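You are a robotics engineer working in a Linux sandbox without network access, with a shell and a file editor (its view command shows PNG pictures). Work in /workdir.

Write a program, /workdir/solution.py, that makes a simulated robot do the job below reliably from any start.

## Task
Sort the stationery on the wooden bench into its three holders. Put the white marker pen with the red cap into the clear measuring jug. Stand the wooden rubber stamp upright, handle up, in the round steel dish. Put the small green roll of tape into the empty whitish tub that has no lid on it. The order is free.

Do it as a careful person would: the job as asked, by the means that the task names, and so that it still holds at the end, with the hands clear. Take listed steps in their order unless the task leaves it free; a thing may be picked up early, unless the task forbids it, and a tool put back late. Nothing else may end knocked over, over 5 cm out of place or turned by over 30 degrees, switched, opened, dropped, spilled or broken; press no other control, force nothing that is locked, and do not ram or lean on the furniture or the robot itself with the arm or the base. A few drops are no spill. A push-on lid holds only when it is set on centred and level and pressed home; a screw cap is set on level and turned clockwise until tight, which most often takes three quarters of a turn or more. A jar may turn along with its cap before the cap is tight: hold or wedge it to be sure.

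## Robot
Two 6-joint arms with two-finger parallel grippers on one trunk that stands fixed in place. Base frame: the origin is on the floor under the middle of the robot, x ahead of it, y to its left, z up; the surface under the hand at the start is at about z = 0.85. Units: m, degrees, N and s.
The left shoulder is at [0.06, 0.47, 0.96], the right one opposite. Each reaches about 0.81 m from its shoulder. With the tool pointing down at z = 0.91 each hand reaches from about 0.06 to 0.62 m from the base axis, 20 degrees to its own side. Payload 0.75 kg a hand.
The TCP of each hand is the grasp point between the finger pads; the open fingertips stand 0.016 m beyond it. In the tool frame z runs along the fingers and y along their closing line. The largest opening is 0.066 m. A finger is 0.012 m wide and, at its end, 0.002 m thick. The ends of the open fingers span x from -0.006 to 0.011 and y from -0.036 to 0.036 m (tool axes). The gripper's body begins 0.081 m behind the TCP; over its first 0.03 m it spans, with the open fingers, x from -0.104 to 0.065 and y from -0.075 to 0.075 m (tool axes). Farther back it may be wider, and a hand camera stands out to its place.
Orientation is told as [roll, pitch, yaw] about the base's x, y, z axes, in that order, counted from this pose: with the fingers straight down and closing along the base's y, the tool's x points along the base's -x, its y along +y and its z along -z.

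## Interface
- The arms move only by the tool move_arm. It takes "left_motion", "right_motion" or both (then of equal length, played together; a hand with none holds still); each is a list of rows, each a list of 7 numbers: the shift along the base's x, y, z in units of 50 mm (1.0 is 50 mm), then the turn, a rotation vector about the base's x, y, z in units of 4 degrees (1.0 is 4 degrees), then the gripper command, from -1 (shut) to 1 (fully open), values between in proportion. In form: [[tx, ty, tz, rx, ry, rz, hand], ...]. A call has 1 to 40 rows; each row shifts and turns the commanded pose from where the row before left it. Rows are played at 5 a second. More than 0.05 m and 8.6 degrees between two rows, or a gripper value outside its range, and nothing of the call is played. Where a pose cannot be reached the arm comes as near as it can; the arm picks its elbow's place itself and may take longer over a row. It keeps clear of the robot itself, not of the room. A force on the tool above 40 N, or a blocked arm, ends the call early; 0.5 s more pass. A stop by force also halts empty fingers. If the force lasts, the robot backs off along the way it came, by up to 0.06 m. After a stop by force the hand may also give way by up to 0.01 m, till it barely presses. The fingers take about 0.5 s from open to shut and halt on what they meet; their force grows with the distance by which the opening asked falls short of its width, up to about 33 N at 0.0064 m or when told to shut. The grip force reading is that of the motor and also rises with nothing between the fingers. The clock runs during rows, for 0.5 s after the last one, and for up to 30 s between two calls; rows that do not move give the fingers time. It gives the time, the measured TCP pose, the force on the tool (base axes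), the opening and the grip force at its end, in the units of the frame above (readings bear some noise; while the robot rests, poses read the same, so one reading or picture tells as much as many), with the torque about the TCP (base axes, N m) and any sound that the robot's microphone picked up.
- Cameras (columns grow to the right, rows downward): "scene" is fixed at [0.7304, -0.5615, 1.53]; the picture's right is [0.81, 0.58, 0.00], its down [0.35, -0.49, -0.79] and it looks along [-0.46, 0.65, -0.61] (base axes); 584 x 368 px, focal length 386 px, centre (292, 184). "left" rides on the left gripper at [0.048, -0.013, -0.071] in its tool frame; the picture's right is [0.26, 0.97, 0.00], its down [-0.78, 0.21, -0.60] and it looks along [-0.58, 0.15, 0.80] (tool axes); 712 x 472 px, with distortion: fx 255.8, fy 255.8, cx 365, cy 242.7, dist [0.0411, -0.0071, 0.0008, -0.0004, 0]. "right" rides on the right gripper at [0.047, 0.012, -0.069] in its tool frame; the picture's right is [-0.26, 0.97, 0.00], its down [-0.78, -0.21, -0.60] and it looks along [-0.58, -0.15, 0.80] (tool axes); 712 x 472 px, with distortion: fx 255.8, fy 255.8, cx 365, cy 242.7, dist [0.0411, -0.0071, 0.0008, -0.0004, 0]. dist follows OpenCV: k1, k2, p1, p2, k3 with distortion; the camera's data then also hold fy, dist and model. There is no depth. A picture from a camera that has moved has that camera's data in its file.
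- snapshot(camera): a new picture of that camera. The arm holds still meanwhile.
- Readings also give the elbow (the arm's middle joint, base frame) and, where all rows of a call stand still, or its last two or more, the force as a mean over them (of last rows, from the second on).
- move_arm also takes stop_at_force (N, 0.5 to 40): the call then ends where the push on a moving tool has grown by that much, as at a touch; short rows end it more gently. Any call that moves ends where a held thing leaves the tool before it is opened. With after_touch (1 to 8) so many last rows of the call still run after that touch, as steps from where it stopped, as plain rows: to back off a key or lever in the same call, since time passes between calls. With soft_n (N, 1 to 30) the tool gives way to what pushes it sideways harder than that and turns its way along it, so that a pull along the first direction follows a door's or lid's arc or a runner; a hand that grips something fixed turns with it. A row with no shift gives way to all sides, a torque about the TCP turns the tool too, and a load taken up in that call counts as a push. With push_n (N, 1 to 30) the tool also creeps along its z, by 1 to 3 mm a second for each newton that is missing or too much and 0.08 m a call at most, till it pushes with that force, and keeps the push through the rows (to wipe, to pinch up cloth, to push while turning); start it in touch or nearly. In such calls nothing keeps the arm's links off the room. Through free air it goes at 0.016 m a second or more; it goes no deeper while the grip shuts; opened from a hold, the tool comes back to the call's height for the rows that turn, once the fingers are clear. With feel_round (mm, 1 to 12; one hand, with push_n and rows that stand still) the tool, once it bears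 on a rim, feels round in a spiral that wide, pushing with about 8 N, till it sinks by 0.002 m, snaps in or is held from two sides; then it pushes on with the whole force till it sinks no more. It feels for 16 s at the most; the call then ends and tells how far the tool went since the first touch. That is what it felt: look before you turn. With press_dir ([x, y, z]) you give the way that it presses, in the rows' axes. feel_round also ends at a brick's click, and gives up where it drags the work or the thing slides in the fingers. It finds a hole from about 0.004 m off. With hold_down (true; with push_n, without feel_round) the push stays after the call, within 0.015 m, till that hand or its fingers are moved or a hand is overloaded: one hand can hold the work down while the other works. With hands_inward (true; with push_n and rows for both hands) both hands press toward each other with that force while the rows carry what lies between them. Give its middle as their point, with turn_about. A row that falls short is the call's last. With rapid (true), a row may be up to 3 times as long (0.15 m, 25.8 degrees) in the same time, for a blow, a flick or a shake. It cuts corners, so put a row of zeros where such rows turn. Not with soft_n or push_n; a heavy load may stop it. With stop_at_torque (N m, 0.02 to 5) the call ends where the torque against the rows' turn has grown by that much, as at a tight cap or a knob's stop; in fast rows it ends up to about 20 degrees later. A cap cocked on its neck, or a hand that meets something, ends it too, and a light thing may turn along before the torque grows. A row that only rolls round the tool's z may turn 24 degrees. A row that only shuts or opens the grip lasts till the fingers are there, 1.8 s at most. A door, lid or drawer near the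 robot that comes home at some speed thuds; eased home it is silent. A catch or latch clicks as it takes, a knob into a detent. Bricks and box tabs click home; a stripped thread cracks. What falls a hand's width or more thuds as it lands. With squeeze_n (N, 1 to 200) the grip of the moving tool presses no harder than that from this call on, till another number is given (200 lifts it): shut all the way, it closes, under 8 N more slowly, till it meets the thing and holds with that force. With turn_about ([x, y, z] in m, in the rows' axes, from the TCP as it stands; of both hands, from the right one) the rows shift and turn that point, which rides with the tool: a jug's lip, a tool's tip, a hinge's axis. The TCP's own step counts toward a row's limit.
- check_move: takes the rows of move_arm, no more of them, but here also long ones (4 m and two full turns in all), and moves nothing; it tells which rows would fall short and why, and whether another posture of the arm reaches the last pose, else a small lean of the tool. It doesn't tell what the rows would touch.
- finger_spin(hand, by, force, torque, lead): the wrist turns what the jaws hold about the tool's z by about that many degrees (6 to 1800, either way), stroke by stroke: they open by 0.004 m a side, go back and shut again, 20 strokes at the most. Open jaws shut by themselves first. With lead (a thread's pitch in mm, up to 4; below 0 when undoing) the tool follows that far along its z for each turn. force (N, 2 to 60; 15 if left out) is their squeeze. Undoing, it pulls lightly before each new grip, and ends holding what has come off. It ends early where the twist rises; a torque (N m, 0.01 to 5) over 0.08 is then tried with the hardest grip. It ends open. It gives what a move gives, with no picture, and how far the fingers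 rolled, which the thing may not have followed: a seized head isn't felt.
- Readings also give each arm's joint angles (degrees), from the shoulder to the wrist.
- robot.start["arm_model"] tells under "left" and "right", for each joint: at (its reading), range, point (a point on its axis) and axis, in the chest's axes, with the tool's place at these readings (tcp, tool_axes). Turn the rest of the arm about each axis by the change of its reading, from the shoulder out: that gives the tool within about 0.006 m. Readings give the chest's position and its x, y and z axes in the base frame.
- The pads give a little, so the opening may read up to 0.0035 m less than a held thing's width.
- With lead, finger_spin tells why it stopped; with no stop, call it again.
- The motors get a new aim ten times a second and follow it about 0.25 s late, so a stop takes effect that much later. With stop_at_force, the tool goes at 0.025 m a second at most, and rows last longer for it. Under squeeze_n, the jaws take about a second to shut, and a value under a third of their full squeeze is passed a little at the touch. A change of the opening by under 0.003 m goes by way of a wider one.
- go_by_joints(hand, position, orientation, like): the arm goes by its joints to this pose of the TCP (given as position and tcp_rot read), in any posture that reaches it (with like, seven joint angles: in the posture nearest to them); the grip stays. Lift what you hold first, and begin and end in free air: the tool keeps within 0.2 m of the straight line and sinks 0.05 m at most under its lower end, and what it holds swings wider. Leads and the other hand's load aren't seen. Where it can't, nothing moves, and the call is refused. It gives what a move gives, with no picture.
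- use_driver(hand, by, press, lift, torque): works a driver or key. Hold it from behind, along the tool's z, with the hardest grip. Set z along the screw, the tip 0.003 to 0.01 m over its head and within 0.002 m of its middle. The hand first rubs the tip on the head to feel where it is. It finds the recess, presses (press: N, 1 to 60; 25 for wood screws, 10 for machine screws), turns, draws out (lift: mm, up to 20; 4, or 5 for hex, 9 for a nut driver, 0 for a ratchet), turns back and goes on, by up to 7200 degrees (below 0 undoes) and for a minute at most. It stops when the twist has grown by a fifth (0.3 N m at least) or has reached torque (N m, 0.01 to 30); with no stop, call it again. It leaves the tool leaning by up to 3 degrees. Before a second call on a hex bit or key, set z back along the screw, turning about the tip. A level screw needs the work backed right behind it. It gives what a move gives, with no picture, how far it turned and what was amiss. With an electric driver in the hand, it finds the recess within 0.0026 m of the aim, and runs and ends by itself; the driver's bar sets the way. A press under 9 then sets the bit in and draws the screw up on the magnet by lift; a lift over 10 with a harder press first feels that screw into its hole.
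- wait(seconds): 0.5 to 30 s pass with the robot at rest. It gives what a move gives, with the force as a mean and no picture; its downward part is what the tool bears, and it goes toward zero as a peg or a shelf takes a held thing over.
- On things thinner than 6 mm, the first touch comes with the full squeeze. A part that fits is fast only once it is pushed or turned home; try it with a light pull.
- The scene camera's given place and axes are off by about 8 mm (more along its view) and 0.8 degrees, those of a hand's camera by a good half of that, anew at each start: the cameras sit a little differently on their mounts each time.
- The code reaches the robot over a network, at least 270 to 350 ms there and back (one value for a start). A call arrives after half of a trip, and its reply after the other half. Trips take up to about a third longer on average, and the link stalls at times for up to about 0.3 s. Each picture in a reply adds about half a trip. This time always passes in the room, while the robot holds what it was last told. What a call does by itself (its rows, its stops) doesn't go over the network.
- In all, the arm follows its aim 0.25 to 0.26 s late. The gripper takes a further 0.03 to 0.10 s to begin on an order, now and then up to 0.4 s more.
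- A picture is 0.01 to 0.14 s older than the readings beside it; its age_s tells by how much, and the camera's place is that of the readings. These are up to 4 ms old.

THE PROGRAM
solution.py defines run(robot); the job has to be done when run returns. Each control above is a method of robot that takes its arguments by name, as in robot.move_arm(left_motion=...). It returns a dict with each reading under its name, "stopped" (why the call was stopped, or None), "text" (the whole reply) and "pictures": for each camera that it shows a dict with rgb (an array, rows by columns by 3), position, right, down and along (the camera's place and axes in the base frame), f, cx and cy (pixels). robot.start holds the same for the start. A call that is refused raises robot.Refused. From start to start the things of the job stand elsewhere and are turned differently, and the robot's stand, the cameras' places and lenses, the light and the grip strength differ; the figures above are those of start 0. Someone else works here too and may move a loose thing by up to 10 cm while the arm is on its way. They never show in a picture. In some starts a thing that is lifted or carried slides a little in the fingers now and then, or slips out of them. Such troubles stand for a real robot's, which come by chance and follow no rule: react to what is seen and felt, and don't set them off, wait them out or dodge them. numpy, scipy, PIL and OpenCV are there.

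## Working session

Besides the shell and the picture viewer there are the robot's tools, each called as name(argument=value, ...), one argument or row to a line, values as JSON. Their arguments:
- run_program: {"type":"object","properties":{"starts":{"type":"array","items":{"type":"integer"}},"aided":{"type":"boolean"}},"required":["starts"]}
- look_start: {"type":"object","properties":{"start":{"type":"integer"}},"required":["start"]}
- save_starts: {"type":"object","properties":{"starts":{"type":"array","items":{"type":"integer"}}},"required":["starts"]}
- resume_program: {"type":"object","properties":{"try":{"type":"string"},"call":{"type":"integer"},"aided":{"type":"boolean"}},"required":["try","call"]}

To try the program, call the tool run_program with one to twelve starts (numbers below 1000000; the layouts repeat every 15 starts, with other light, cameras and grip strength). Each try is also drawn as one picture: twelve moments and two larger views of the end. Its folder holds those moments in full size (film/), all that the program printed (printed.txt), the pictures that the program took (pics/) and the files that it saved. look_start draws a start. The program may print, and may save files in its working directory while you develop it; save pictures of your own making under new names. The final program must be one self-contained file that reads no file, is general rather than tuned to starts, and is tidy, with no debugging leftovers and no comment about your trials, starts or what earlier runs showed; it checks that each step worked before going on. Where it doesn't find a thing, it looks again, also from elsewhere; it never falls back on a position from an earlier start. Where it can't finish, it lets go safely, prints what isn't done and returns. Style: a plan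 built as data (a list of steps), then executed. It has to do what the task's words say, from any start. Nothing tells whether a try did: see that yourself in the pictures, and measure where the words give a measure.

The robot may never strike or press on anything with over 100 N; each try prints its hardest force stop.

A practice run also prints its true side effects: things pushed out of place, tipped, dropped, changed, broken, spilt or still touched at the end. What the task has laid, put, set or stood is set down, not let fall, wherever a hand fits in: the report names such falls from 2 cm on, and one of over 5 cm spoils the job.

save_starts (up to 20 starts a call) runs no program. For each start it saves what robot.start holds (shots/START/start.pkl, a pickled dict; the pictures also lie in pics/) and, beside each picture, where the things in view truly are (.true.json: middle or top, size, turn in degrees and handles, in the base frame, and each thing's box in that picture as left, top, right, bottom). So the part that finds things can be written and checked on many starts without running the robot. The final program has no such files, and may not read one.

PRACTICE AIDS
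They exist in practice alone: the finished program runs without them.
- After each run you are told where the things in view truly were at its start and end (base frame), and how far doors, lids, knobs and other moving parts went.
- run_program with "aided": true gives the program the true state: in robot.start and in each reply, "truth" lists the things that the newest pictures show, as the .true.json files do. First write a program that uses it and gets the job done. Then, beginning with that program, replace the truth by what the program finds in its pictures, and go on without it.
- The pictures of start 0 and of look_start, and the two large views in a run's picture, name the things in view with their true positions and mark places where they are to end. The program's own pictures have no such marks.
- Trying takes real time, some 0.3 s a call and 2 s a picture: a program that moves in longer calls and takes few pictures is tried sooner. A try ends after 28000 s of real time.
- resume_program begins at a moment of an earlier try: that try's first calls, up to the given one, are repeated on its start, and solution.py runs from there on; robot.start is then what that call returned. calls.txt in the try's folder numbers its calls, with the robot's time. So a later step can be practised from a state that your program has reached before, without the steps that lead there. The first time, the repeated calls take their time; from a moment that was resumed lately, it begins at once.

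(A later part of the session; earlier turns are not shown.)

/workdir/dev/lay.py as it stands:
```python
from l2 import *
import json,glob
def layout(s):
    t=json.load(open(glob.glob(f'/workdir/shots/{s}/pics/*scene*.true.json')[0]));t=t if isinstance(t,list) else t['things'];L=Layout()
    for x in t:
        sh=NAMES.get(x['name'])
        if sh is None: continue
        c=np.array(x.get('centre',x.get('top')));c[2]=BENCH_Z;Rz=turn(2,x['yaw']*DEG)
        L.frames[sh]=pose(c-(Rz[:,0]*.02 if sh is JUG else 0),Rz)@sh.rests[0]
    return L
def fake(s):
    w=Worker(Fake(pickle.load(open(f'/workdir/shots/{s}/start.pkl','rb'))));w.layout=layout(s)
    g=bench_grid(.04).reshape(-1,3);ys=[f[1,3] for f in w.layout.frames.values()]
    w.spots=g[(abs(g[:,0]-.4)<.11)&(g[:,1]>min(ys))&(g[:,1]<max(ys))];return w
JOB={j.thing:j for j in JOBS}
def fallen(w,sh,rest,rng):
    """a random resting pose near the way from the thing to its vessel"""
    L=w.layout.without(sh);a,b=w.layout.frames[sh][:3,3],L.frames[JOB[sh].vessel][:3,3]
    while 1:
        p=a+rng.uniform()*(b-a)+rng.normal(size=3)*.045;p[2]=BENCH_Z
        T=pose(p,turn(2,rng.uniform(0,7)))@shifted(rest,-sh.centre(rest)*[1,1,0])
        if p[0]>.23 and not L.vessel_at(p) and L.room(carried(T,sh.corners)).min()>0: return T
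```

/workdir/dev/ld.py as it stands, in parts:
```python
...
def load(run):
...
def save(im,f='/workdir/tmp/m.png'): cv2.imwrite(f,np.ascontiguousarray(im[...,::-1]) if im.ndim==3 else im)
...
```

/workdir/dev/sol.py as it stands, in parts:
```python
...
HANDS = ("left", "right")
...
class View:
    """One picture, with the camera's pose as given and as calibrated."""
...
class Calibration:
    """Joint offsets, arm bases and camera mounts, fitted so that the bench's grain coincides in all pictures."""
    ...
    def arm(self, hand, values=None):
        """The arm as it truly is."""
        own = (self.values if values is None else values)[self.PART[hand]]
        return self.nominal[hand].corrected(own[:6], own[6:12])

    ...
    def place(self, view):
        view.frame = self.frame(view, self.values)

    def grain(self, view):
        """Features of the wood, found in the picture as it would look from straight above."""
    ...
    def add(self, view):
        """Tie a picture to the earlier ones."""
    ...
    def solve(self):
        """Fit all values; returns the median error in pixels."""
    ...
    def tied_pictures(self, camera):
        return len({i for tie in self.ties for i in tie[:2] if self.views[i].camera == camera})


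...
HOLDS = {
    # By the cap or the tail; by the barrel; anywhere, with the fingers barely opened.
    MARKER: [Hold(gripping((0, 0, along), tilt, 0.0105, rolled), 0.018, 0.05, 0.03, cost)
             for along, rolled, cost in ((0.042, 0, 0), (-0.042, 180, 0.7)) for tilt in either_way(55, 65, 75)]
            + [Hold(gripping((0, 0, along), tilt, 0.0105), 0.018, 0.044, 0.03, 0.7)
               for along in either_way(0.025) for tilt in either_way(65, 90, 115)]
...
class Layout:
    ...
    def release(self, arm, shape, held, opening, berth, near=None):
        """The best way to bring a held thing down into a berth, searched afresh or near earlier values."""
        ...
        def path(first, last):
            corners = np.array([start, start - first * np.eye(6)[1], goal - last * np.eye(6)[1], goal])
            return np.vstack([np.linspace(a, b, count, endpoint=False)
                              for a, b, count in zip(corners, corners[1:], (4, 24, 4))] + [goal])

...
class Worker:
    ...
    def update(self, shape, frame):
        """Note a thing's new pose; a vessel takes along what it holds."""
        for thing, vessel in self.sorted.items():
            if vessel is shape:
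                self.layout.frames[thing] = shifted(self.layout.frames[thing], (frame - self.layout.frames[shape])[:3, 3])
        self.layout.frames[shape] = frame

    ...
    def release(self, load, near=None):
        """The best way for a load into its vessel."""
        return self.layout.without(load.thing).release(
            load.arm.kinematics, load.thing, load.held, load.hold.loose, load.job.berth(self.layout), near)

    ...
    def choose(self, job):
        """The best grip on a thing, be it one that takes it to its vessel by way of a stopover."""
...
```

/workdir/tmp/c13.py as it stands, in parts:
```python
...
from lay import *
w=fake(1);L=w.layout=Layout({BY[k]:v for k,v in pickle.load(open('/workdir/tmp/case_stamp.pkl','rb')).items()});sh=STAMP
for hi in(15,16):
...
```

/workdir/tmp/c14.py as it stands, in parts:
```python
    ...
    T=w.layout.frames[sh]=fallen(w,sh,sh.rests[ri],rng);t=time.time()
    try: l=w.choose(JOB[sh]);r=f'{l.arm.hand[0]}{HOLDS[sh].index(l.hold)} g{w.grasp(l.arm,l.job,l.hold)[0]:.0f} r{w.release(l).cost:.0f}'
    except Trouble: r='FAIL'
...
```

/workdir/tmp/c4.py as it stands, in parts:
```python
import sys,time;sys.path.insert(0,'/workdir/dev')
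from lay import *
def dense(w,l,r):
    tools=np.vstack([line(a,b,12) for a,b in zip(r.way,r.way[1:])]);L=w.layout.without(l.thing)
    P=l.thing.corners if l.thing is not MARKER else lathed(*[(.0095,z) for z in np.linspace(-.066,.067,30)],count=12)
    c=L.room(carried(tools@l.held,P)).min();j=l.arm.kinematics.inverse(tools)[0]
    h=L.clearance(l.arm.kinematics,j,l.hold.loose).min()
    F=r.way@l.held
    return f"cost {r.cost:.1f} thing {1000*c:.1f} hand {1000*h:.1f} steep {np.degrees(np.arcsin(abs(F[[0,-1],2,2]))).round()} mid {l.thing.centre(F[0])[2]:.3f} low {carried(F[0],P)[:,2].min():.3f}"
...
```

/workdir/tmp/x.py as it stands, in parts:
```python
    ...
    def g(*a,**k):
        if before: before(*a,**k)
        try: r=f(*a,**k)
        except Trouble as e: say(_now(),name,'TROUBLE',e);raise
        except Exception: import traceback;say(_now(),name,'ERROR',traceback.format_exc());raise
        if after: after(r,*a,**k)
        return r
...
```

```bash
cd /workdir && cat tmp/o1 tmp/o2 | sort -s -k2,2 | awk '{print $1,$2,$3 $4,$5,"r"$7,"th"$9,"h"$11,$(NF-2)}' | paste - - - ; tail -3 solution.py
```

```text
0 marker l3 g0.4 r0.6 th7.3 h9.2 0.915	1 marker l1 g0.1 r7.8 th7.3 h8.2 0.942	2 marker l3 g0.4 r0.6 th7.3 h9.3 0.915
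3 marker l4 g0.0 r2.9 th5.7 h7.9 0.928	4 marker l3 g0.4 r0.6 th6.9 h9.5 0.915	5 marker l9 g1.0 r0.6 th6.7 h9.9 0.915
6 marker l3 g0.4 r0.4 th6.9 h9.6 0.914	7 marker l5 g0.1 r3.9 th3.2 h5.5 0.926	8 marker l5 g0.2 r4.8 th3.0 h5.3 0.930
9 marker l3 g0.4 r0.6 th7.3 h9.4 0.915	10 marker l3 g0.4 r0.6 th7.4 h9.5 0.915	11 marker l7 g0.8 r4.8 th5.9 h8.0 0.935
12 marker l10 g0.7 r4.0 th6.3 h9.6 0.933	13 marker l3 g0.3 r0.5 th7.6 h9.4 0.915	14 marker l3 g0.4 r0.6 th7.3 h9.4 0.915
0 stamp r3 g0.1 r0.0 th22.3 h17.6 0.902	1 stamp l3 g0.1 r0.0 th15.5 h17.7 0.902	2 stamp l4 g0.0 r0.0 th18.0 h7.6 0.902
3 stamp r4 g0.0 r0.1 th16.8 h23.3 0.902	4 stamp r4 g0.0 r0.0 th20.0 h23.1 0.902	5 stamp r3 g0.1 r0.0 th20.1 h17.7 0.902
6 stamp l5 g0.0 r0.0 th20.6 h26.5 0.902	7 stamp l4 g0.1 r0.0 th17.4 h23.1 0.902	8 stamp r5 g0.0 r0.0 th20.8 h30.0 0.902
9 stamp r5 g0.0 r0.0 th22.6 h30.0 0.902	10 stamp r4 g0.0 r0.0 th20.9 h23.5 0.903	11 stamp r5 g0.0 r0.0 th17.2 h15.2 0.902
12 stamp l3 g0.1 r0.0 th20.7 h17.0 0.902	13 stamp r4 g0.1 r0.0 th18.7 h23.2 0.902	14 stamp r4 g0.0 r0.0 th20.3 h23.2 0.902
0 tape r6 g0.2 r4.9 th6.3 h4.2 0.882	1 tape r6 g0.2 r4.9 th7.1 h4.3 0.882	2 tape r6 g0.2 r6.6 th9.3 h5.1 0.890
3 tape r6 g0.2 r5.2 th8.9 h5.0 0.885	4 tape r6 g0.2 r5.3 th8.5 h5.1 0.886	5 tape r1 g1.2 r6.0 th12.6 h5.8 0.890
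6 tape l6 g0.2 r5.1 th10.3 h5.0 0.885	7 tape r6 g0.2 r5.3 th8.5 h4.5 0.884	8 tape r6 g0.2 r5.0 th6.8 h4.3 0.883
9 tape r6 g0.2 r5.0 th6.3 h4.2 0.882	10 tape r6 g0.2 r4.9 th6.4 h4.2 0.882	11 tape r6 g0.2 r5.0 th6.3 h4.2 0.882
12 tape r5 g1.2 r14.8 th1.6 h2.5 0.903	13 tape r6 g0.2 r5.0 th7.0 h4.3 0.883	14 tape r6 g0.2 r5.2 th7.9 h4.6 0.884
_run4=run
def run(robot):
    robot.start.setdefault('arm_model',_AM);_run4(robot)
```

```bash
cd /workdir && export OMP_NUM_THREADS=1 OPENBLAS_NUM_THREADS=1 && cat > tmp/c15.py <<'E'
import sys,time;sys.path.insert(0,'/workdir/dev');sys.path.insert(0,'/workdir/tmp')
from lay import *
from c4 import dense
for a in sys.argv[1:]:
  s,n=a.split(':');sh=BY[n];v=JOB[sh].vessel
  for dx in(.005,.015,.03,.05,.075,.1):
    w=fake(int(s));w.layout.frames[v][0,3]+=dx
    try: l=w.choose(JOB[sh]);r=f"{l.arm.hand[0]}{HOLDS[sh].index(l.hold)} "+dense(w,l,w.release(l))
    except Trouble: r='FAIL'
    print(a,dx,r,flush=True)
E
(python3 tmp/c15.py 12:tape 2:tape > tmp/o1 & python3 tmp/c15.py 1:marker 12:stamp > tmp/o2; wait); cat tmp/o1 tmp/o2; cat tmp/a2.py | head -20
```

```text
12:tape 0.005 r6 cost 17.7 thing 9.9 hand 6.3 steep [55. 30.] mid 0.913 low 0.887
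12:tape 0.015 r6 cost 20.2 thing 8.3 hand 4.5 steep [51. 33.] mid 0.916 low 0.889
12:tape 0.03 r6 cost 22.5 thing 5.1 hand 3.9 steep [45. 39.] mid 0.919 low 0.890
12:tape 0.05 r6 cost 30.6 thing 7.6 hand 5.6 steep [44. 26.] mid 0.930 low 0.901
12:tape 0.075 FAIL
12:tape 0.1 FAIL
2:tape 0.005 r6 cost 6.6 thing 9.3 hand 5.1 steep [70. 51.] mid 0.890 low 0.871
2:tape 0.015 r6 cost 6.6 thing 9.3 hand 5.1 steep [70. 50.] mid 0.890 low 0.871
2:tape 0.03 r1 cost 6.2 thing 6.9 hand 5.4 steep [60. 45.] mid 0.890 low 0.866
2:tape 0.05 r1 cost 6.2 thing 4.3 hand 5.2 steep [60. 48.] mid 0.889 low 0.866
2:tape 0.075 r7 cost 8.9 thing 10.2 hand 5.8 steep [61. 39.] mid 0.897 low 0.873
2:tape 0.1 r2 cost 10.8 thing 6.9 hand 4.8 steep [62. 49.] mid 0.900 low 0.877
1:marker 0.005 l1 cost 7.7 thing 10.2 hand 8.3 steep [64. 83.] mid 0.942 low 0.878
1:marker 0.015 l9 cost 7.1 thing 8.1 hand 6.3 steep [74. 86.] mid 0.939 low 0.872
1:marker 0.03 l9 cost 8.5 thing 6.5 hand 5.9 steep [75. 83.] mid 0.941 low 0.875
1:marker 0.05 l4 cost 9.8 thing 20.5 hand 5.7 steep [73. 85.] mid 0.943 low 0.877
1:marker 0.075 l4 cost 13.5 thing 16.9 hand 5.8 steep [78. 85.] mid 0.951 low 0.884
1:marker 0.1 l7 cost 16.1 thing 6.7 hand 4.7 steep [80. 78.] mid 0.954 low 0.887
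12:stamp 0.005 l3 cost 0.0 thing 18.9 hand 17.4 steep [90. 88.] mid 0.902 low 0.864
12:stamp 0.015 l3 cost 0.0 thing 17.0 hand 17.3 steep [90. 87.] mid 0.902 low 0.864
12:stamp 0.03 l3 cost 0.1 thing 14.0 hand 17.3 steep [90. 86.] mid 0.902 low 0.864
12:stamp 0.05 l2 cost 0.2 thing 15.5 hand 10.7 steep [nan 86.] mid 0.902 low 0.864
12:stamp 0.075 l2 cost 1.4 thing 10.2 hand 8.1 steep [nan 86.] mid 0.905 low 0.867
12:stamp 0.1 FAIL
import sys;sys.path.insert(0,'/workdir/dev')
from l2 import *
# timeline of true moves of things that are not held
for run in sys.argv[1:]:
    LOG,NOTES=pickle.load(open(f'/workdir/runs/{run}/log.pkl','rb'));last={};tools={}
    for i,(n,k,o) in enumerate(LOG):
        for h in HANDS:
            if h+'_position' in o: tools[h]=(np.array(o[h+'_position']),o[h+'_gripper_width'])
        if o.get('stopped'): print(run,i,'STOP',o['stopped'])
        for t in o.get('truth') or []:
            if t['name'] not in NAMES: continue
            c=np.array(t.get('centre',t.get('top')));p=last.get(t['name'])
            if p is not None and np.linalg.norm(c-p[0])>.0025 and min(w for _,w in tools.values())>.035 and np.linalg.norm(c[2]-p[0][2])<.003 or p is not None and NAMES[t['name']] in(JUG,TUB,DISH) and np.linalg.norm(c-p[0])>.0025:
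                print(run,'calls',p[1],i,t['name'],p[0],'->',c,'yaw',p[2],t['yaw'],'tool dist',[round(float(np.linalg.norm(x-p[0])),2) for x,_ in tools.values()])
            last[t['name']]=(c,i,t['yaw'])/workdir/tmp/c4.py:9: RuntimeWarning: invalid value encountered in arcsin
  return f"cost {r.cost:.1f} thing {1000*c:.1f} hand {1000*h:.1f} steep {np.degrees(np.arcsin(abs(F[[0,-1],2,2]))).round()} mid {l.thing.centre(F[0])[2]:.3f} low {carried(F[0],P)[:,2].min():.3f}"
```

run_program(
  starts=[37,38,39,40,41,42,43,44,45,46,47,48],
  aided=true,
)

```text
start 37: the program ran to its end; ended at 307 s after 141 calls; force stops 0; side effects: none; picture: runs/018_start37/film.png
truly, at the start (base frame, m): marker pen middle [0.271, 0.205, 0.859], turned 38.0 degrees; sample jug middle [0.501, 0.282, 0.922], turned 176.0 degrees; tested stamp middle [0.232, 0.093, 0.889], turned 9.0 degrees; parts dish top [0.641, 0.083, 0.864], turned -179.0 degrees; insulating tape middle [0.314, -0.125, 0.859], turned 111.0 degrees; returns tub middle [0.476, -0.152, 0.9], turned 13.0 degrees
truly, at the end (base frame, m): marker pen middle [0.519, 0.278, 0.909], turned 83.0 degrees; sample jug middle [0.501, 0.282, 0.922], turned 176.0 degrees; tested stamp middle [0.635, 0.085, 0.903], turned -45.0 degrees; parts dish top [0.641, 0.083, 0.864], turned -179.0 degrees; insulating tape middle [0.483, -0.151, 0.863], turned -134.0 degrees; returns tub middle [0.476, -0.152, 0.9], turned 13.0 degrees; cross screwdriver middle [0.62, 0.41, 0.865], turned 2.0 degrees
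truly, parts that move: parts scale tare button slides from 0 (shut) to 2 (open) mm: -0 at the start, -0 to -0 on the way, -0 at the end; degreaser spray trigger turns from 0 (shut) to 20 (open) degrees: -0 at the start, -0 to -0 on the way, -0 at the end
Done: the stamp into the dish
Done: the tape into the tub
Done: the marker into the jug

start 38: the program ran to its end; ended at 437 s after 192 calls; force stops 0; side effects: none; picture: runs/018_start38/film.png
truly, at the start (base frame, m): marker pen middle [0.258, 0.092, 0.859], turned -89.0 degrees; sample jug middle [0.386, 0.168, 0.922], turned 3.0 degrees; tested stamp middle [0.225, -0.069, 0.889], turned -31.0 degrees; parts dish top [0.509, -0.032, 0.864], turned -169.0 degrees; insulating tape middle [0.271, -0.304, 0.859], turned 158.0 degrees; returns tub middle [0.445, -0.332, 0.9], turned 64.0 degrees; parts scale tare button middle [0.564, 0.405, 0.869], slid to -0.0 (shut 0.0, open 0.002); steel parts dish middle [0.509, -0.032, 0.871], turned -169.0 degrees
truly, at the end (base frame, m): marker pen middle [0.371, 0.164, 0.909], turned -99.0 degrees; sample jug middle [0.386, 0.168, 0.922], turned 3.0 degrees; tested stamp middle [0.507, -0.031, 0.903], turned -38.0 degrees; parts dish top [0.509, -0.032, 0.864], turned -169.0 degrees; insulating tape middle [0.45, -0.336, 0.863], turned -75.0 degrees; returns tub middle [0.445, -0.332, 0.9], turned 64.0 degrees; parts scale tare button middle [0.564, 0.405, 0.869], slid to -0.0 (shut 0.0, open 0.002)
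truly, parts that move: parts scale tare button slides from 0 (shut) to 2 (open) mm: -0 at the start, -0 to -0 on the way, -0 at the end
sort the stamp into the dish failed: the jug is gone from its place
Done: the stamp into the dish
Done: the tape into the tub
Done: the marker into the jug

start 39: the program ran to its end; ended at 349 s after 160 calls; force stops 0; side effects: none; picture: runs/018_start39/film.png
truly, at the start (base frame, m): marker pen middle [0.267, 0.221, 0.859], turned 111.0 degrees; sample jug middle [0.434, 0.275, 0.922], turned 90.0 degrees; tested stamp middle [0.28, -0.029, 0.889], turned 2.0 degrees; parts dish top [0.54, -0.035, 0.864], turned 21.0 degrees; insulating tape middle [0.382, -0.194, 0.859], turned 85.0 degrees; returns tub middle [0.394, -0.326, 0.9], turned 13.0 degrees; parts scale tare button middle [0.564, 0.405, 0.869], slid to -0.0 (shut 0.0, open 0.002); steel parts dish middle [0.54, -0.035, 0.871], turned 21.0 degrees
truly, at the end (base frame, m): marker pen middle [0.426, 0.252, 0.906], turned -80.0 degrees; sample jug middle [0.434, 0.275, 0.922], turned 90.0 degrees; tested stamp middle [0.531, -0.039, 0.903], turned -13.0 degrees; parts dish top [0.54, -0.035, 0.864], turned 21.0 degrees; insulating tape middle [0.398, -0.332, 0.863], turned -164.0 degrees; returns tub middle [0.394, -0.326, 0.9], turned 14.0 degrees
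truly, parts that move: parts scale tare button slides from 0 (shut) to 2 (open) mm: -0 at the start, -0 to -0 on the way, -0 at the end
Done: the stamp into the dish
Done: the tape into the tub
Done: the marker into the jug

start 40: the program ran to its end; ended at 314 s after 145 calls; force stops 0; side effects: none; picture: runs/018_start40/film.png
truly, at the start (base frame, m): marker pen middle [0.398, 0.214, 0.859], turned -130.0 degrees; sample jug middle [0.571, 0.16, 0.922], turned -39.0 degrees; tested stamp middle [0.442, -0.003, 0.889], turned -59.0 degrees; parts dish top [0.576, -0.061, 0.864], turned -168.0 degrees; insulating tape middle [0.266, -0.236, 0.859], turned 80.0 degrees; returns tub middle [0.433, -0.281, 0.9], turned 122.0 degrees; steel parts dish middle [0.576, -0.061, 0.871], turned -168.0 degrees
truly, at the end (base frame, m): marker pen middle [0.564, 0.167, 0.909], turned -79.0 degrees; sample jug middle [0.571, 0.16, 0.922], turned -39.0 degrees; tested stamp middle [0.58, -0.061, 0.903], turned -66.0 degrees; parts dish top [0.576, -0.061, 0.864], turned -168.0 degrees; insulating tape middle [0.443, -0.279, 0.863], turned -170.0 degrees; returns tub middle [0.433, -0.281, 0.9], turned 122.0 degrees; parts scale tare button middle [0.564, 0.455, 0.869], slid to -0.0 (shut 0.0, open 0.002)
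truly, parts that move: parts scale tare button slides from 0 (shut) to 2 (open) mm: -0 at the start, -0 to -0 on the way, -0 at the end; degreaser spray trigger turns from 0 (shut) to 20 (open) degrees: -0 at the start, -0 to -0 on the way, -0 at the end
Done: the stamp into the dish
Done: the tape into the tub
Done: the marker into the jug

start 41: the program ran to its end; ended at 329 s after 155 calls; force stops 0; side effects: none; picture: runs/018_start41/film.png
truly, at the start (base frame, m): marker pen middle [0.348, 0.095, 0.859], turned -90.0 degrees; sample jug middle [0.603, 0.112, 0.922], turned -2.0 degrees; tested stamp middle [0.387, -0.056, 0.889], turned 103.0 degrees; parts dish top [0.503, -0.061, 0.864], turned -175.0 degrees; insulating tape middle [0.232, -0.316, 0.859], turned 58.0 degrees; returns tub middle [0.479, -0.212, 0.9], turned -83.0 degrees; parts scale tare button middle [0.564, 0.405, 0.869], slid to -0.0 (shut 0.0, open 0.002); steel parts dish middle [0.503, -0.061, 0.871], turned -175.0 degrees
truly, at the end (base frame, m): marker pen middle [0.591, 0.112, 0.909], turned 132.0 degrees; sample jug middle [0.603, 0.112, 0.922], turned -2.0 degrees; tested stamp middle [0.506, -0.056, 0.903], turned 107.0 degrees; parts dish top [0.503, -0.061, 0.864], turned -175.0 degrees; insulating tape middle [0.431, -0.217, 0.863], turned 169.0 degrees; returns tub middle [0.422, -0.217, 0.9], turned -84.0 degrees
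truly, parts that move: parts scale tare button slides from 0 (shut) to 2 (open) mm: -0 at the start, -0 to -0 on the way, -0 at the end; degreaser spray trigger turns from 0 (shut) to 20 (open) degrees: -0 at the start, -0 to -0 on the way, -0 at the end
Done: the stamp into the dish
Done: the tape into the tub
Done: the marker into the jug

start 42: the program ran to its end; ended at 428 s after 189 calls; force stops 0; side effects: none; picture: runs/018_start42/film.png
truly, at the start (base frame, m): marker pen middle [0.369, 0.322, 0.859], turned -30.0 degrees; sample jug middle [0.569, 0.338, 0.922], turned -15.0 degrees; tested stamp middle [0.341, 0.111, 0.889], turned 6.0 degrees; parts dish top [0.71, 0.169, 0.864], turned 178.0 degrees; insulating tape middle [0.42, -0.06, 0.859], turned 159.0 degrees; returns tub middle [0.555, -0.02, 0.9], turned 68.0 degrees
truly, at the end (base frame, m): marker pen middle [0.562, 0.343, 0.909], turned -109.0 degrees; sample jug middle [0.569, 0.338, 0.922], turned -15.0 degrees; tested stamp middle [0.707, 0.173, 0.903], turned -66.0 degrees; parts dish top [0.71, 0.169, 0.864], turned 178.0 degrees; returns tub middle [0.555, -0.018, 0.9], turned 68.0 degrees
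truly, parts that move: parts scale tare button slides from 0 (shut) to 2 (open) mm: -0 at the start, -0 to -0 on the way, -0 at the end
Done: the stamp into the dish
Done: the tape into the tub
Done: the marker into the jug

start 43: the program ran to its end; ended at 298 s after 135 calls; force stops 0; side effects: none; picture: runs/018_start43/film.png
truly, at the start (base frame, m): marker pen middle [0.39, 0.211, 0.859], turned 125.0 degrees; sample jug middle [0.54, 0.159, 0.922], turned 3.0 degrees; tested stamp middle [0.403, -0.056, 0.889], turned -55.0 degrees; parts dish top [0.59, -0.068, 0.864], turned -170.0 degrees; insulating tape middle [0.365, -0.157, 0.859], turned -66.0 degrees; returns tub middle [0.494, -0.267, 0.9], turned -112.0 degrees; parts scale tare button middle [0.614, 0.405, 0.869], slid to -0.0 (shut 0.0, open 0.002)
truly, at the end (base frame, m): marker pen middle [0.531, 0.157, 0.909], turned -77.0 degrees; sample jug middle [0.54, 0.159, 0.922], turned 3.0 degrees; tested stamp middle [0.586, -0.066, 0.903], turned -50.0 degrees; parts dish top [0.59, -0.068, 0.864], turned -170.0 degrees; insulating tape middle [0.501, -0.266, 0.863], turned 69.0 degrees; returns tub middle [0.494, -0.267, 0.9], turned -112.0 degrees
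truly, parts that move: parts scale tare button slides from 0 (shut) to 2 (open) mm: -0 at the start, -0 to -0 on the way, -0 at the end
Done: the stamp into the dish
Done: the tape into the tub
Done: the marker into the jug

start 44: the program ran to its end; ended at 315 s after 150 calls; force stops 0; side effects: none; picture: runs/018_start44/film.png
truly, at the start (base frame, m): marker pen middle [0.275, 0.107, 0.859], turned 67.0 degrees; sample jug middle [0.575, 0.211, 0.922], turned 2.0 degrees; tested stamp middle [0.376, 0.097, 0.889], turned -114.0 degrees; parts dish top [0.521, 0.006, 0.864], turned -134.0 degrees; insulating tape middle [0.26, -0.156, 0.859], turned 96.0 degrees; returns tub middle [0.42, -0.177, 0.9], turned -5.0 degrees; steel parts dish middle [0.521, 0.006, 0.871], turned -134.0 degrees
truly, at the end (base frame, m): marker pen middle [0.566, 0.21, 0.909], turned -68.0 degrees; sample jug middle [0.575, 0.211, 0.922], turned 2.0 degrees; tested stamp middle [0.525, 0.006, 0.903], turned -134.0 degrees; parts dish top [0.521, 0.006, 0.864], turned -134.0 degrees; insulating tape middle [0.425, -0.181, 0.863], turned 170.0 degrees; returns tub middle [0.42, -0.177, 0.9], turned -5.0 degrees; parts scale tare button middle [0.564, 0.455, 0.869], slid to -0.0 (shut 0.0, open 0.002)
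truly, parts that move: parts scale tare button slides from 0 (shut) to 2 (open) mm: -0 at the start, -0 to -0 on the way, -0 at the end; degreaser spray trigger turns from 0 (shut) to 20 (open) degrees: -0 at the start, -0 to -0 on the way, -0 at the end
Done: the stamp into the dish
Done: the tape into the tub
Done: the marker into the jug

start 45: the program ran to its end; ended at 358 s after 162 calls; force stops 0; side effects: none; picture: runs/018_start45/film.png
truly, at the start (base frame, m): marker pen middle [0.318, 0.266, 0.859], turned 164.0 degrees; sample jug middle [0.512, 0.149, 0.922], turned -172.0 degrees; tested stamp middle [0.247, -0.022, 0.889], turned 58.0 degrees; parts dish top [0.615, -0.027, 0.864], turned 169.0 degrees; insulating tape middle [0.259, -0.114, 0.859], turned -106.0 degrees; returns tub middle [0.459, -0.22, 0.9], turned 97.0 degrees
truly, at the end (base frame, m): marker pen middle [0.53, 0.151, 0.909], turned -16.0 degrees; sample jug middle [0.512, 0.149, 0.922], turned -172.0 degrees; tested stamp middle [0.611, -0.027, 0.903], turned -51.0 degrees; parts dish top [0.615, -0.027, 0.864], turned 169.0 degrees; insulating tape middle [0.469, -0.218, 0.863], turned 8.0 degrees; returns tub middle [0.459, -0.22, 0.9], turned 97.0 degrees
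truly, parts that move: parts scale tare button slides from 0 (shut) to 2 (open) mm: -0 at the start, -0 to -0 on the way, -0 at the end; degreaser spray trigger turns from 0 (shut) to 20 (open) degrees: -0 at the start, -0 to -0 on the way, -0 at the end
Done: the stamp into the dish
Done: the tape into the tub
Done: the marker into the jug

start 46: the program ran to its end; ended at 373 s after 163 calls; force stops 0; side effects: none; picture: runs/018_start46/film.png
truly, at the start (base frame, m): marker pen middle [0.396, 0.193, 0.859], turned -89.0 degrees; sample jug middle [0.656, 0.241, 0.922], turned 163.0 degrees; tested stamp middle [0.308, 0.051, 0.889], turned -10.0 degrees; parts dish top [0.654, 0.045, 0.864], turned 169.0 degrees; insulating tape middle [0.339, -0.124, 0.859], turned -155.0 degrees; returns tub middle [0.49, -0.234, 0.9], turned -163.0 degrees
truly, at the end (base frame, m): marker pen middle [0.676, 0.23, 0.909], turned 17.0 degrees; sample jug middle [0.657, 0.241, 0.922], turned 163.0 degrees; tested stamp middle [0.646, 0.051, 0.903], turned 97.0 degrees; parts dish top [0.654, 0.045, 0.864], turned 169.0 degrees; insulating tape middle [0.499, -0.233, 0.863], turned -57.0 degrees; returns tub middle [0.49, -0.234, 0.9], turned -163.0 degrees
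truly, parts that move: parts scale tare button slides from 0 (shut) to 2 (open) mm: -0 at the start, -0 to -0 on the way, -0 at the end; degreaser spray trigger turns from 0 (shut) to 20 (open) degrees: -0 at the start, -0 to -0 on the way, -0 at the end
Done: the stamp into the dish
Done: the tape into the tub
Done: the marker into the jug

start 47: the program ran to its end; ended at 316 s after 131 calls; force stops 0; side effects: none; picture: runs/018_start47/film.png
truly, at the start (base frame, m): marker pen middle [0.285, 0.151, 0.859], turned -155.0 degrees; sample jug middle [0.515, 0.19, 0.922], turned 0.0 degrees; tested stamp middle [0.441, -0.024, 0.889], turned 56.0 degrees; parts dish top [0.568, 0.024, 0.864], turned 87.0 degrees; insulating tape middle [0.264, -0.105, 0.859], turned 114.0 degrees; returns tub middle [0.516, -0.14, 0.9], turned -170.0 degrees; steel parts dish middle [0.568, 0.024, 0.871], turned 87.0 degrees
truly, at the end (base frame, m): marker pen middle [0.285, 0.151, 0.859], turned -155.0 degrees; sample jug middle [0.515, 0.19, 0.922], turned 0.0 degrees; tested stamp middle [0.441, -0.024, 0.889], turned 56.0 degrees; parts dish top [0.568, 0.024, 0.864], turned 87.0 degrees; insulating tape middle [0.264, -0.105, 0.859], turned 114.0 degrees; returns tub middle [0.516, -0.14, 0.9], turned -170.0 degrees; parts scale tare button middle [0.564, 0.455, 0.869], slid to -0.0 (shut 0.0, open 0.002)
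truly, parts that move: parts scale tare button slides from 0 (shut) to 2 (open) mm: -0 at the start, -0 to -0 on the way, -0 at the end
calibrate failed: the pictures of the bench do not agree
calibrate failed: the pictures of the bench do not agree
calibrate failed: the pictures of the bench do not agree
sort the stamp into the dish failed: the dish is not found
sort the stamp into the dish failed: the dish is not found
sort the stamp into the dish failed: the dish is not found
sort the tape into the tub failed: the tub is not found
sort the tape into the tub failed: the tub is not found
sort the tape into the tub failed: the tub is not found
sort the marker into the jug failed: the jug is not found
sort the marker into the jug failed: the jug is not found
sort the marker into the jug failed: the jug is not found
sort the stamp into the dish failed: the dish is not found
sort the stamp into the dish failed: the dish is not found
sort the stamp into the dish failed: the dish is not found
sort the tape into the tub failed: the tub is not found
sort the tape into the tub failed: the tub is not found
sort the tape into the tub failed: the tub is not found
sort the marker into the jug failed: the jug is not found
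sort the marker into the jug failed: the jug is not found
sort the marker into the jug failed: the jug is not found
Not done: the stamp into the dish
Not done: the tape into the tub
Not done: the marker into the jug

start 48: the program ran to its end; ended at 350 s after 161 calls; force stops 0; side effects: none; picture: runs/018_start48/film.png
truly, at the start (base frame, m): marker pen middle [0.282, 0.278, 0.859], turned 147.0 degrees; sample jug middle [0.536, 0.161, 0.922], turned -15.0 degrees; tested stamp middle [0.36, 0.078, 0.889], turned 84.0 degrees; parts dish top [0.623, -0.046, 0.864], turned -1.0 degrees; insulating tape middle [0.253, -0.232, 0.859], turned 26.0 degrees; returns tub middle [0.436, -0.156, 0.9], turned -121.0 degrees; parts scale tare button middle [0.564, 0.455, 0.869], slid to -0.0 (shut 0.0, open 0.002)
truly, at the end (base frame, m): marker pen middle [0.524, 0.161, 0.909], turned -11.0 degrees; sample jug middle [0.536, 0.161, 0.922], turned -15.0 degrees; tested stamp middle [0.615, -0.053, 0.903], turned 67.0 degrees; parts dish top [0.623, -0.046, 0.864], turned -1.0 degrees; insulating tape middle [0.442, -0.153, 0.863], turned 175.0 degrees; returns tub middle [0.436, -0.156, 0.9], turned -121.0 degrees
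truly, parts that move: parts scale tare button slides from 0 (shut) to 2 (open) mm: -0 at the start, -0 to -0 on the way, -0 at the end; degreaser spray trigger turns from 0 (shut) to 20 (open) degrees: -0 at the start, -0 to -0 on the way, -0 at the end
Done: the stamp into the dish
Done: the tape into the tub
Done: the marker into the jug
```

```bash
cd /workdir; export OMP_NUM_THREADS=1 OPENBLAS_NUM_THREADS=1 && cat >> dev/l2.py <<'E'
def raw(run):
    LOG,NOTES=pickle.load(open(f'/workdir/runs/{run}/log.pkl','rb'));V=[]
    for n in NOTES:
        if n[0]=='view':
            v=View.__new__(View);v.__dict__.update(n[2]);v.truth=n[4];V.append(v)
    return LOG[0][2],V
E
cat > tmp/c16.py <<'E'
import sys,time;sys.path.insert(0,'/workdir/dev')
from l2 import *
st,V=raw(sys.argv[1]);V=V[:13];c=Calibration(st)
for v in V:
    c.place(v);g=c.grain(v);c.add(v);print(v.camera[0],g and len(g[0]),end='; ')
print('\nerr',c.solve(),[c.tied_pictures(h) for h in(*HANDS,'scene')],[(t[0],t[1],len(t[2])) for t in c.ties])
save(np.vstack([np.hstack([cv2.resize(V[i].rgb,(426,282)) for i in r]) for r in((0,1,3),(6,7,12))]))
E
python3 tmp/c16.py 018_start47; sed -n '1,/RECOVER/p' runs/018_start38/trace.txt | grep -E 'jug|^\[' | cut -c1-120 | tail -14
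```

```text
l 328; l 695; l 128; l 82; l 248; l 137; r 841; r 1102; r 801; r 1132; r 1141; r 1303; s 1210; 
err 0.0967857259698166 [0, 6, 1] [(7, 6, 50), (8, 6, 42), (8, 7, 48), (9, 6, 51), (9, 7, 47), (9, 8, 44), (10, 6, 47), (10, 7, 47), (10, 8, 53), (10, 9, 53), (11, 6, 46), (11, 7, 47), (11, 8, 35), (11, 9, 44), (11, 10, 24), (12, 6, 52), (12, 7, 42), (12, 8, 54), (12, 9, 47), (12, 10, 54), (12, 11, 42)]
  locate jug 0.10 seen 2.7 [895, 44, 850] err [517, -106, 0] tilt 0
[31 85s] look_round [895, 44, 850]
  track jug 0.03 seen 0.1 shift 7.5 err [523, -104, 0] tilt 0
[32 85s] sort TROUBLE the jug is gone from its place
[32 85s] RECOVER
```

View /workdir/tmp/m.png

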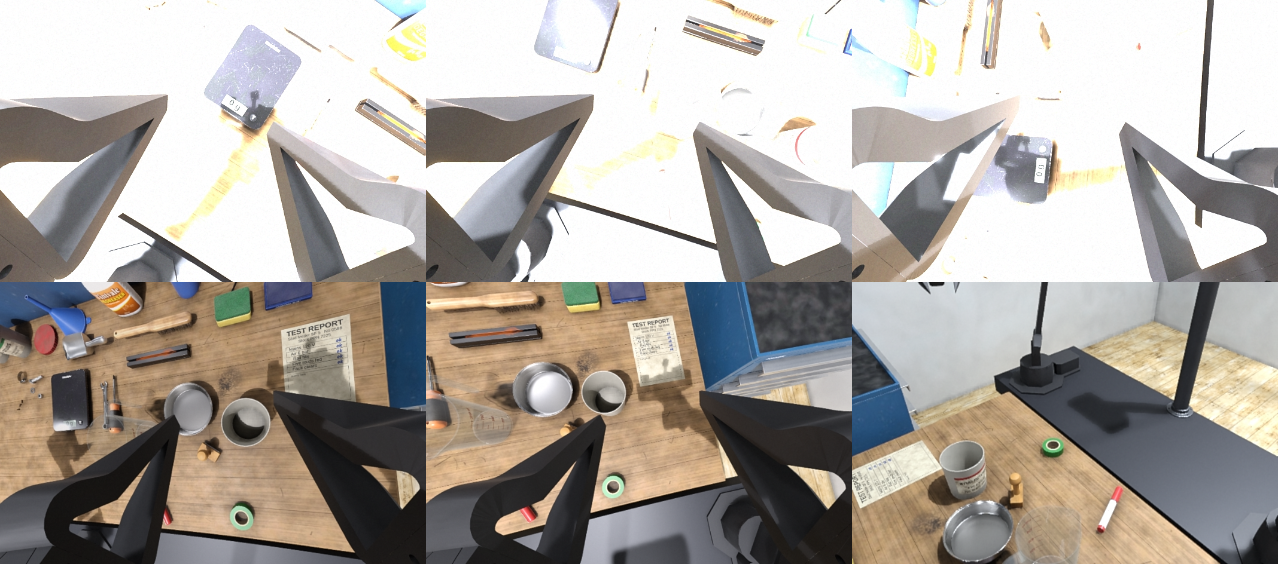

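```bash
cd /workdir && wc -l parts/* && ls runs | tail -20
```

```text
   28 parts/00_head.py
  134 parts/10_geom.py
  166 parts/15_shapes.py
  165 parts/20_view.py
  249 parts/30_find.py
  220 parts/40_plan.py
   81 parts/50_arm.py
  109 parts/55_watch.py
  485 parts/60_work.py
 1637 total
016_start26
016_start27
017_start31
017_start32
017_start33
017_start34
017_start35
017_start36
018_start37
018_start38
018_start39
018_start40
018_start41
018_start42
018_start43
018_start44
018_start45
018_start46
018_start47
018_start48
```

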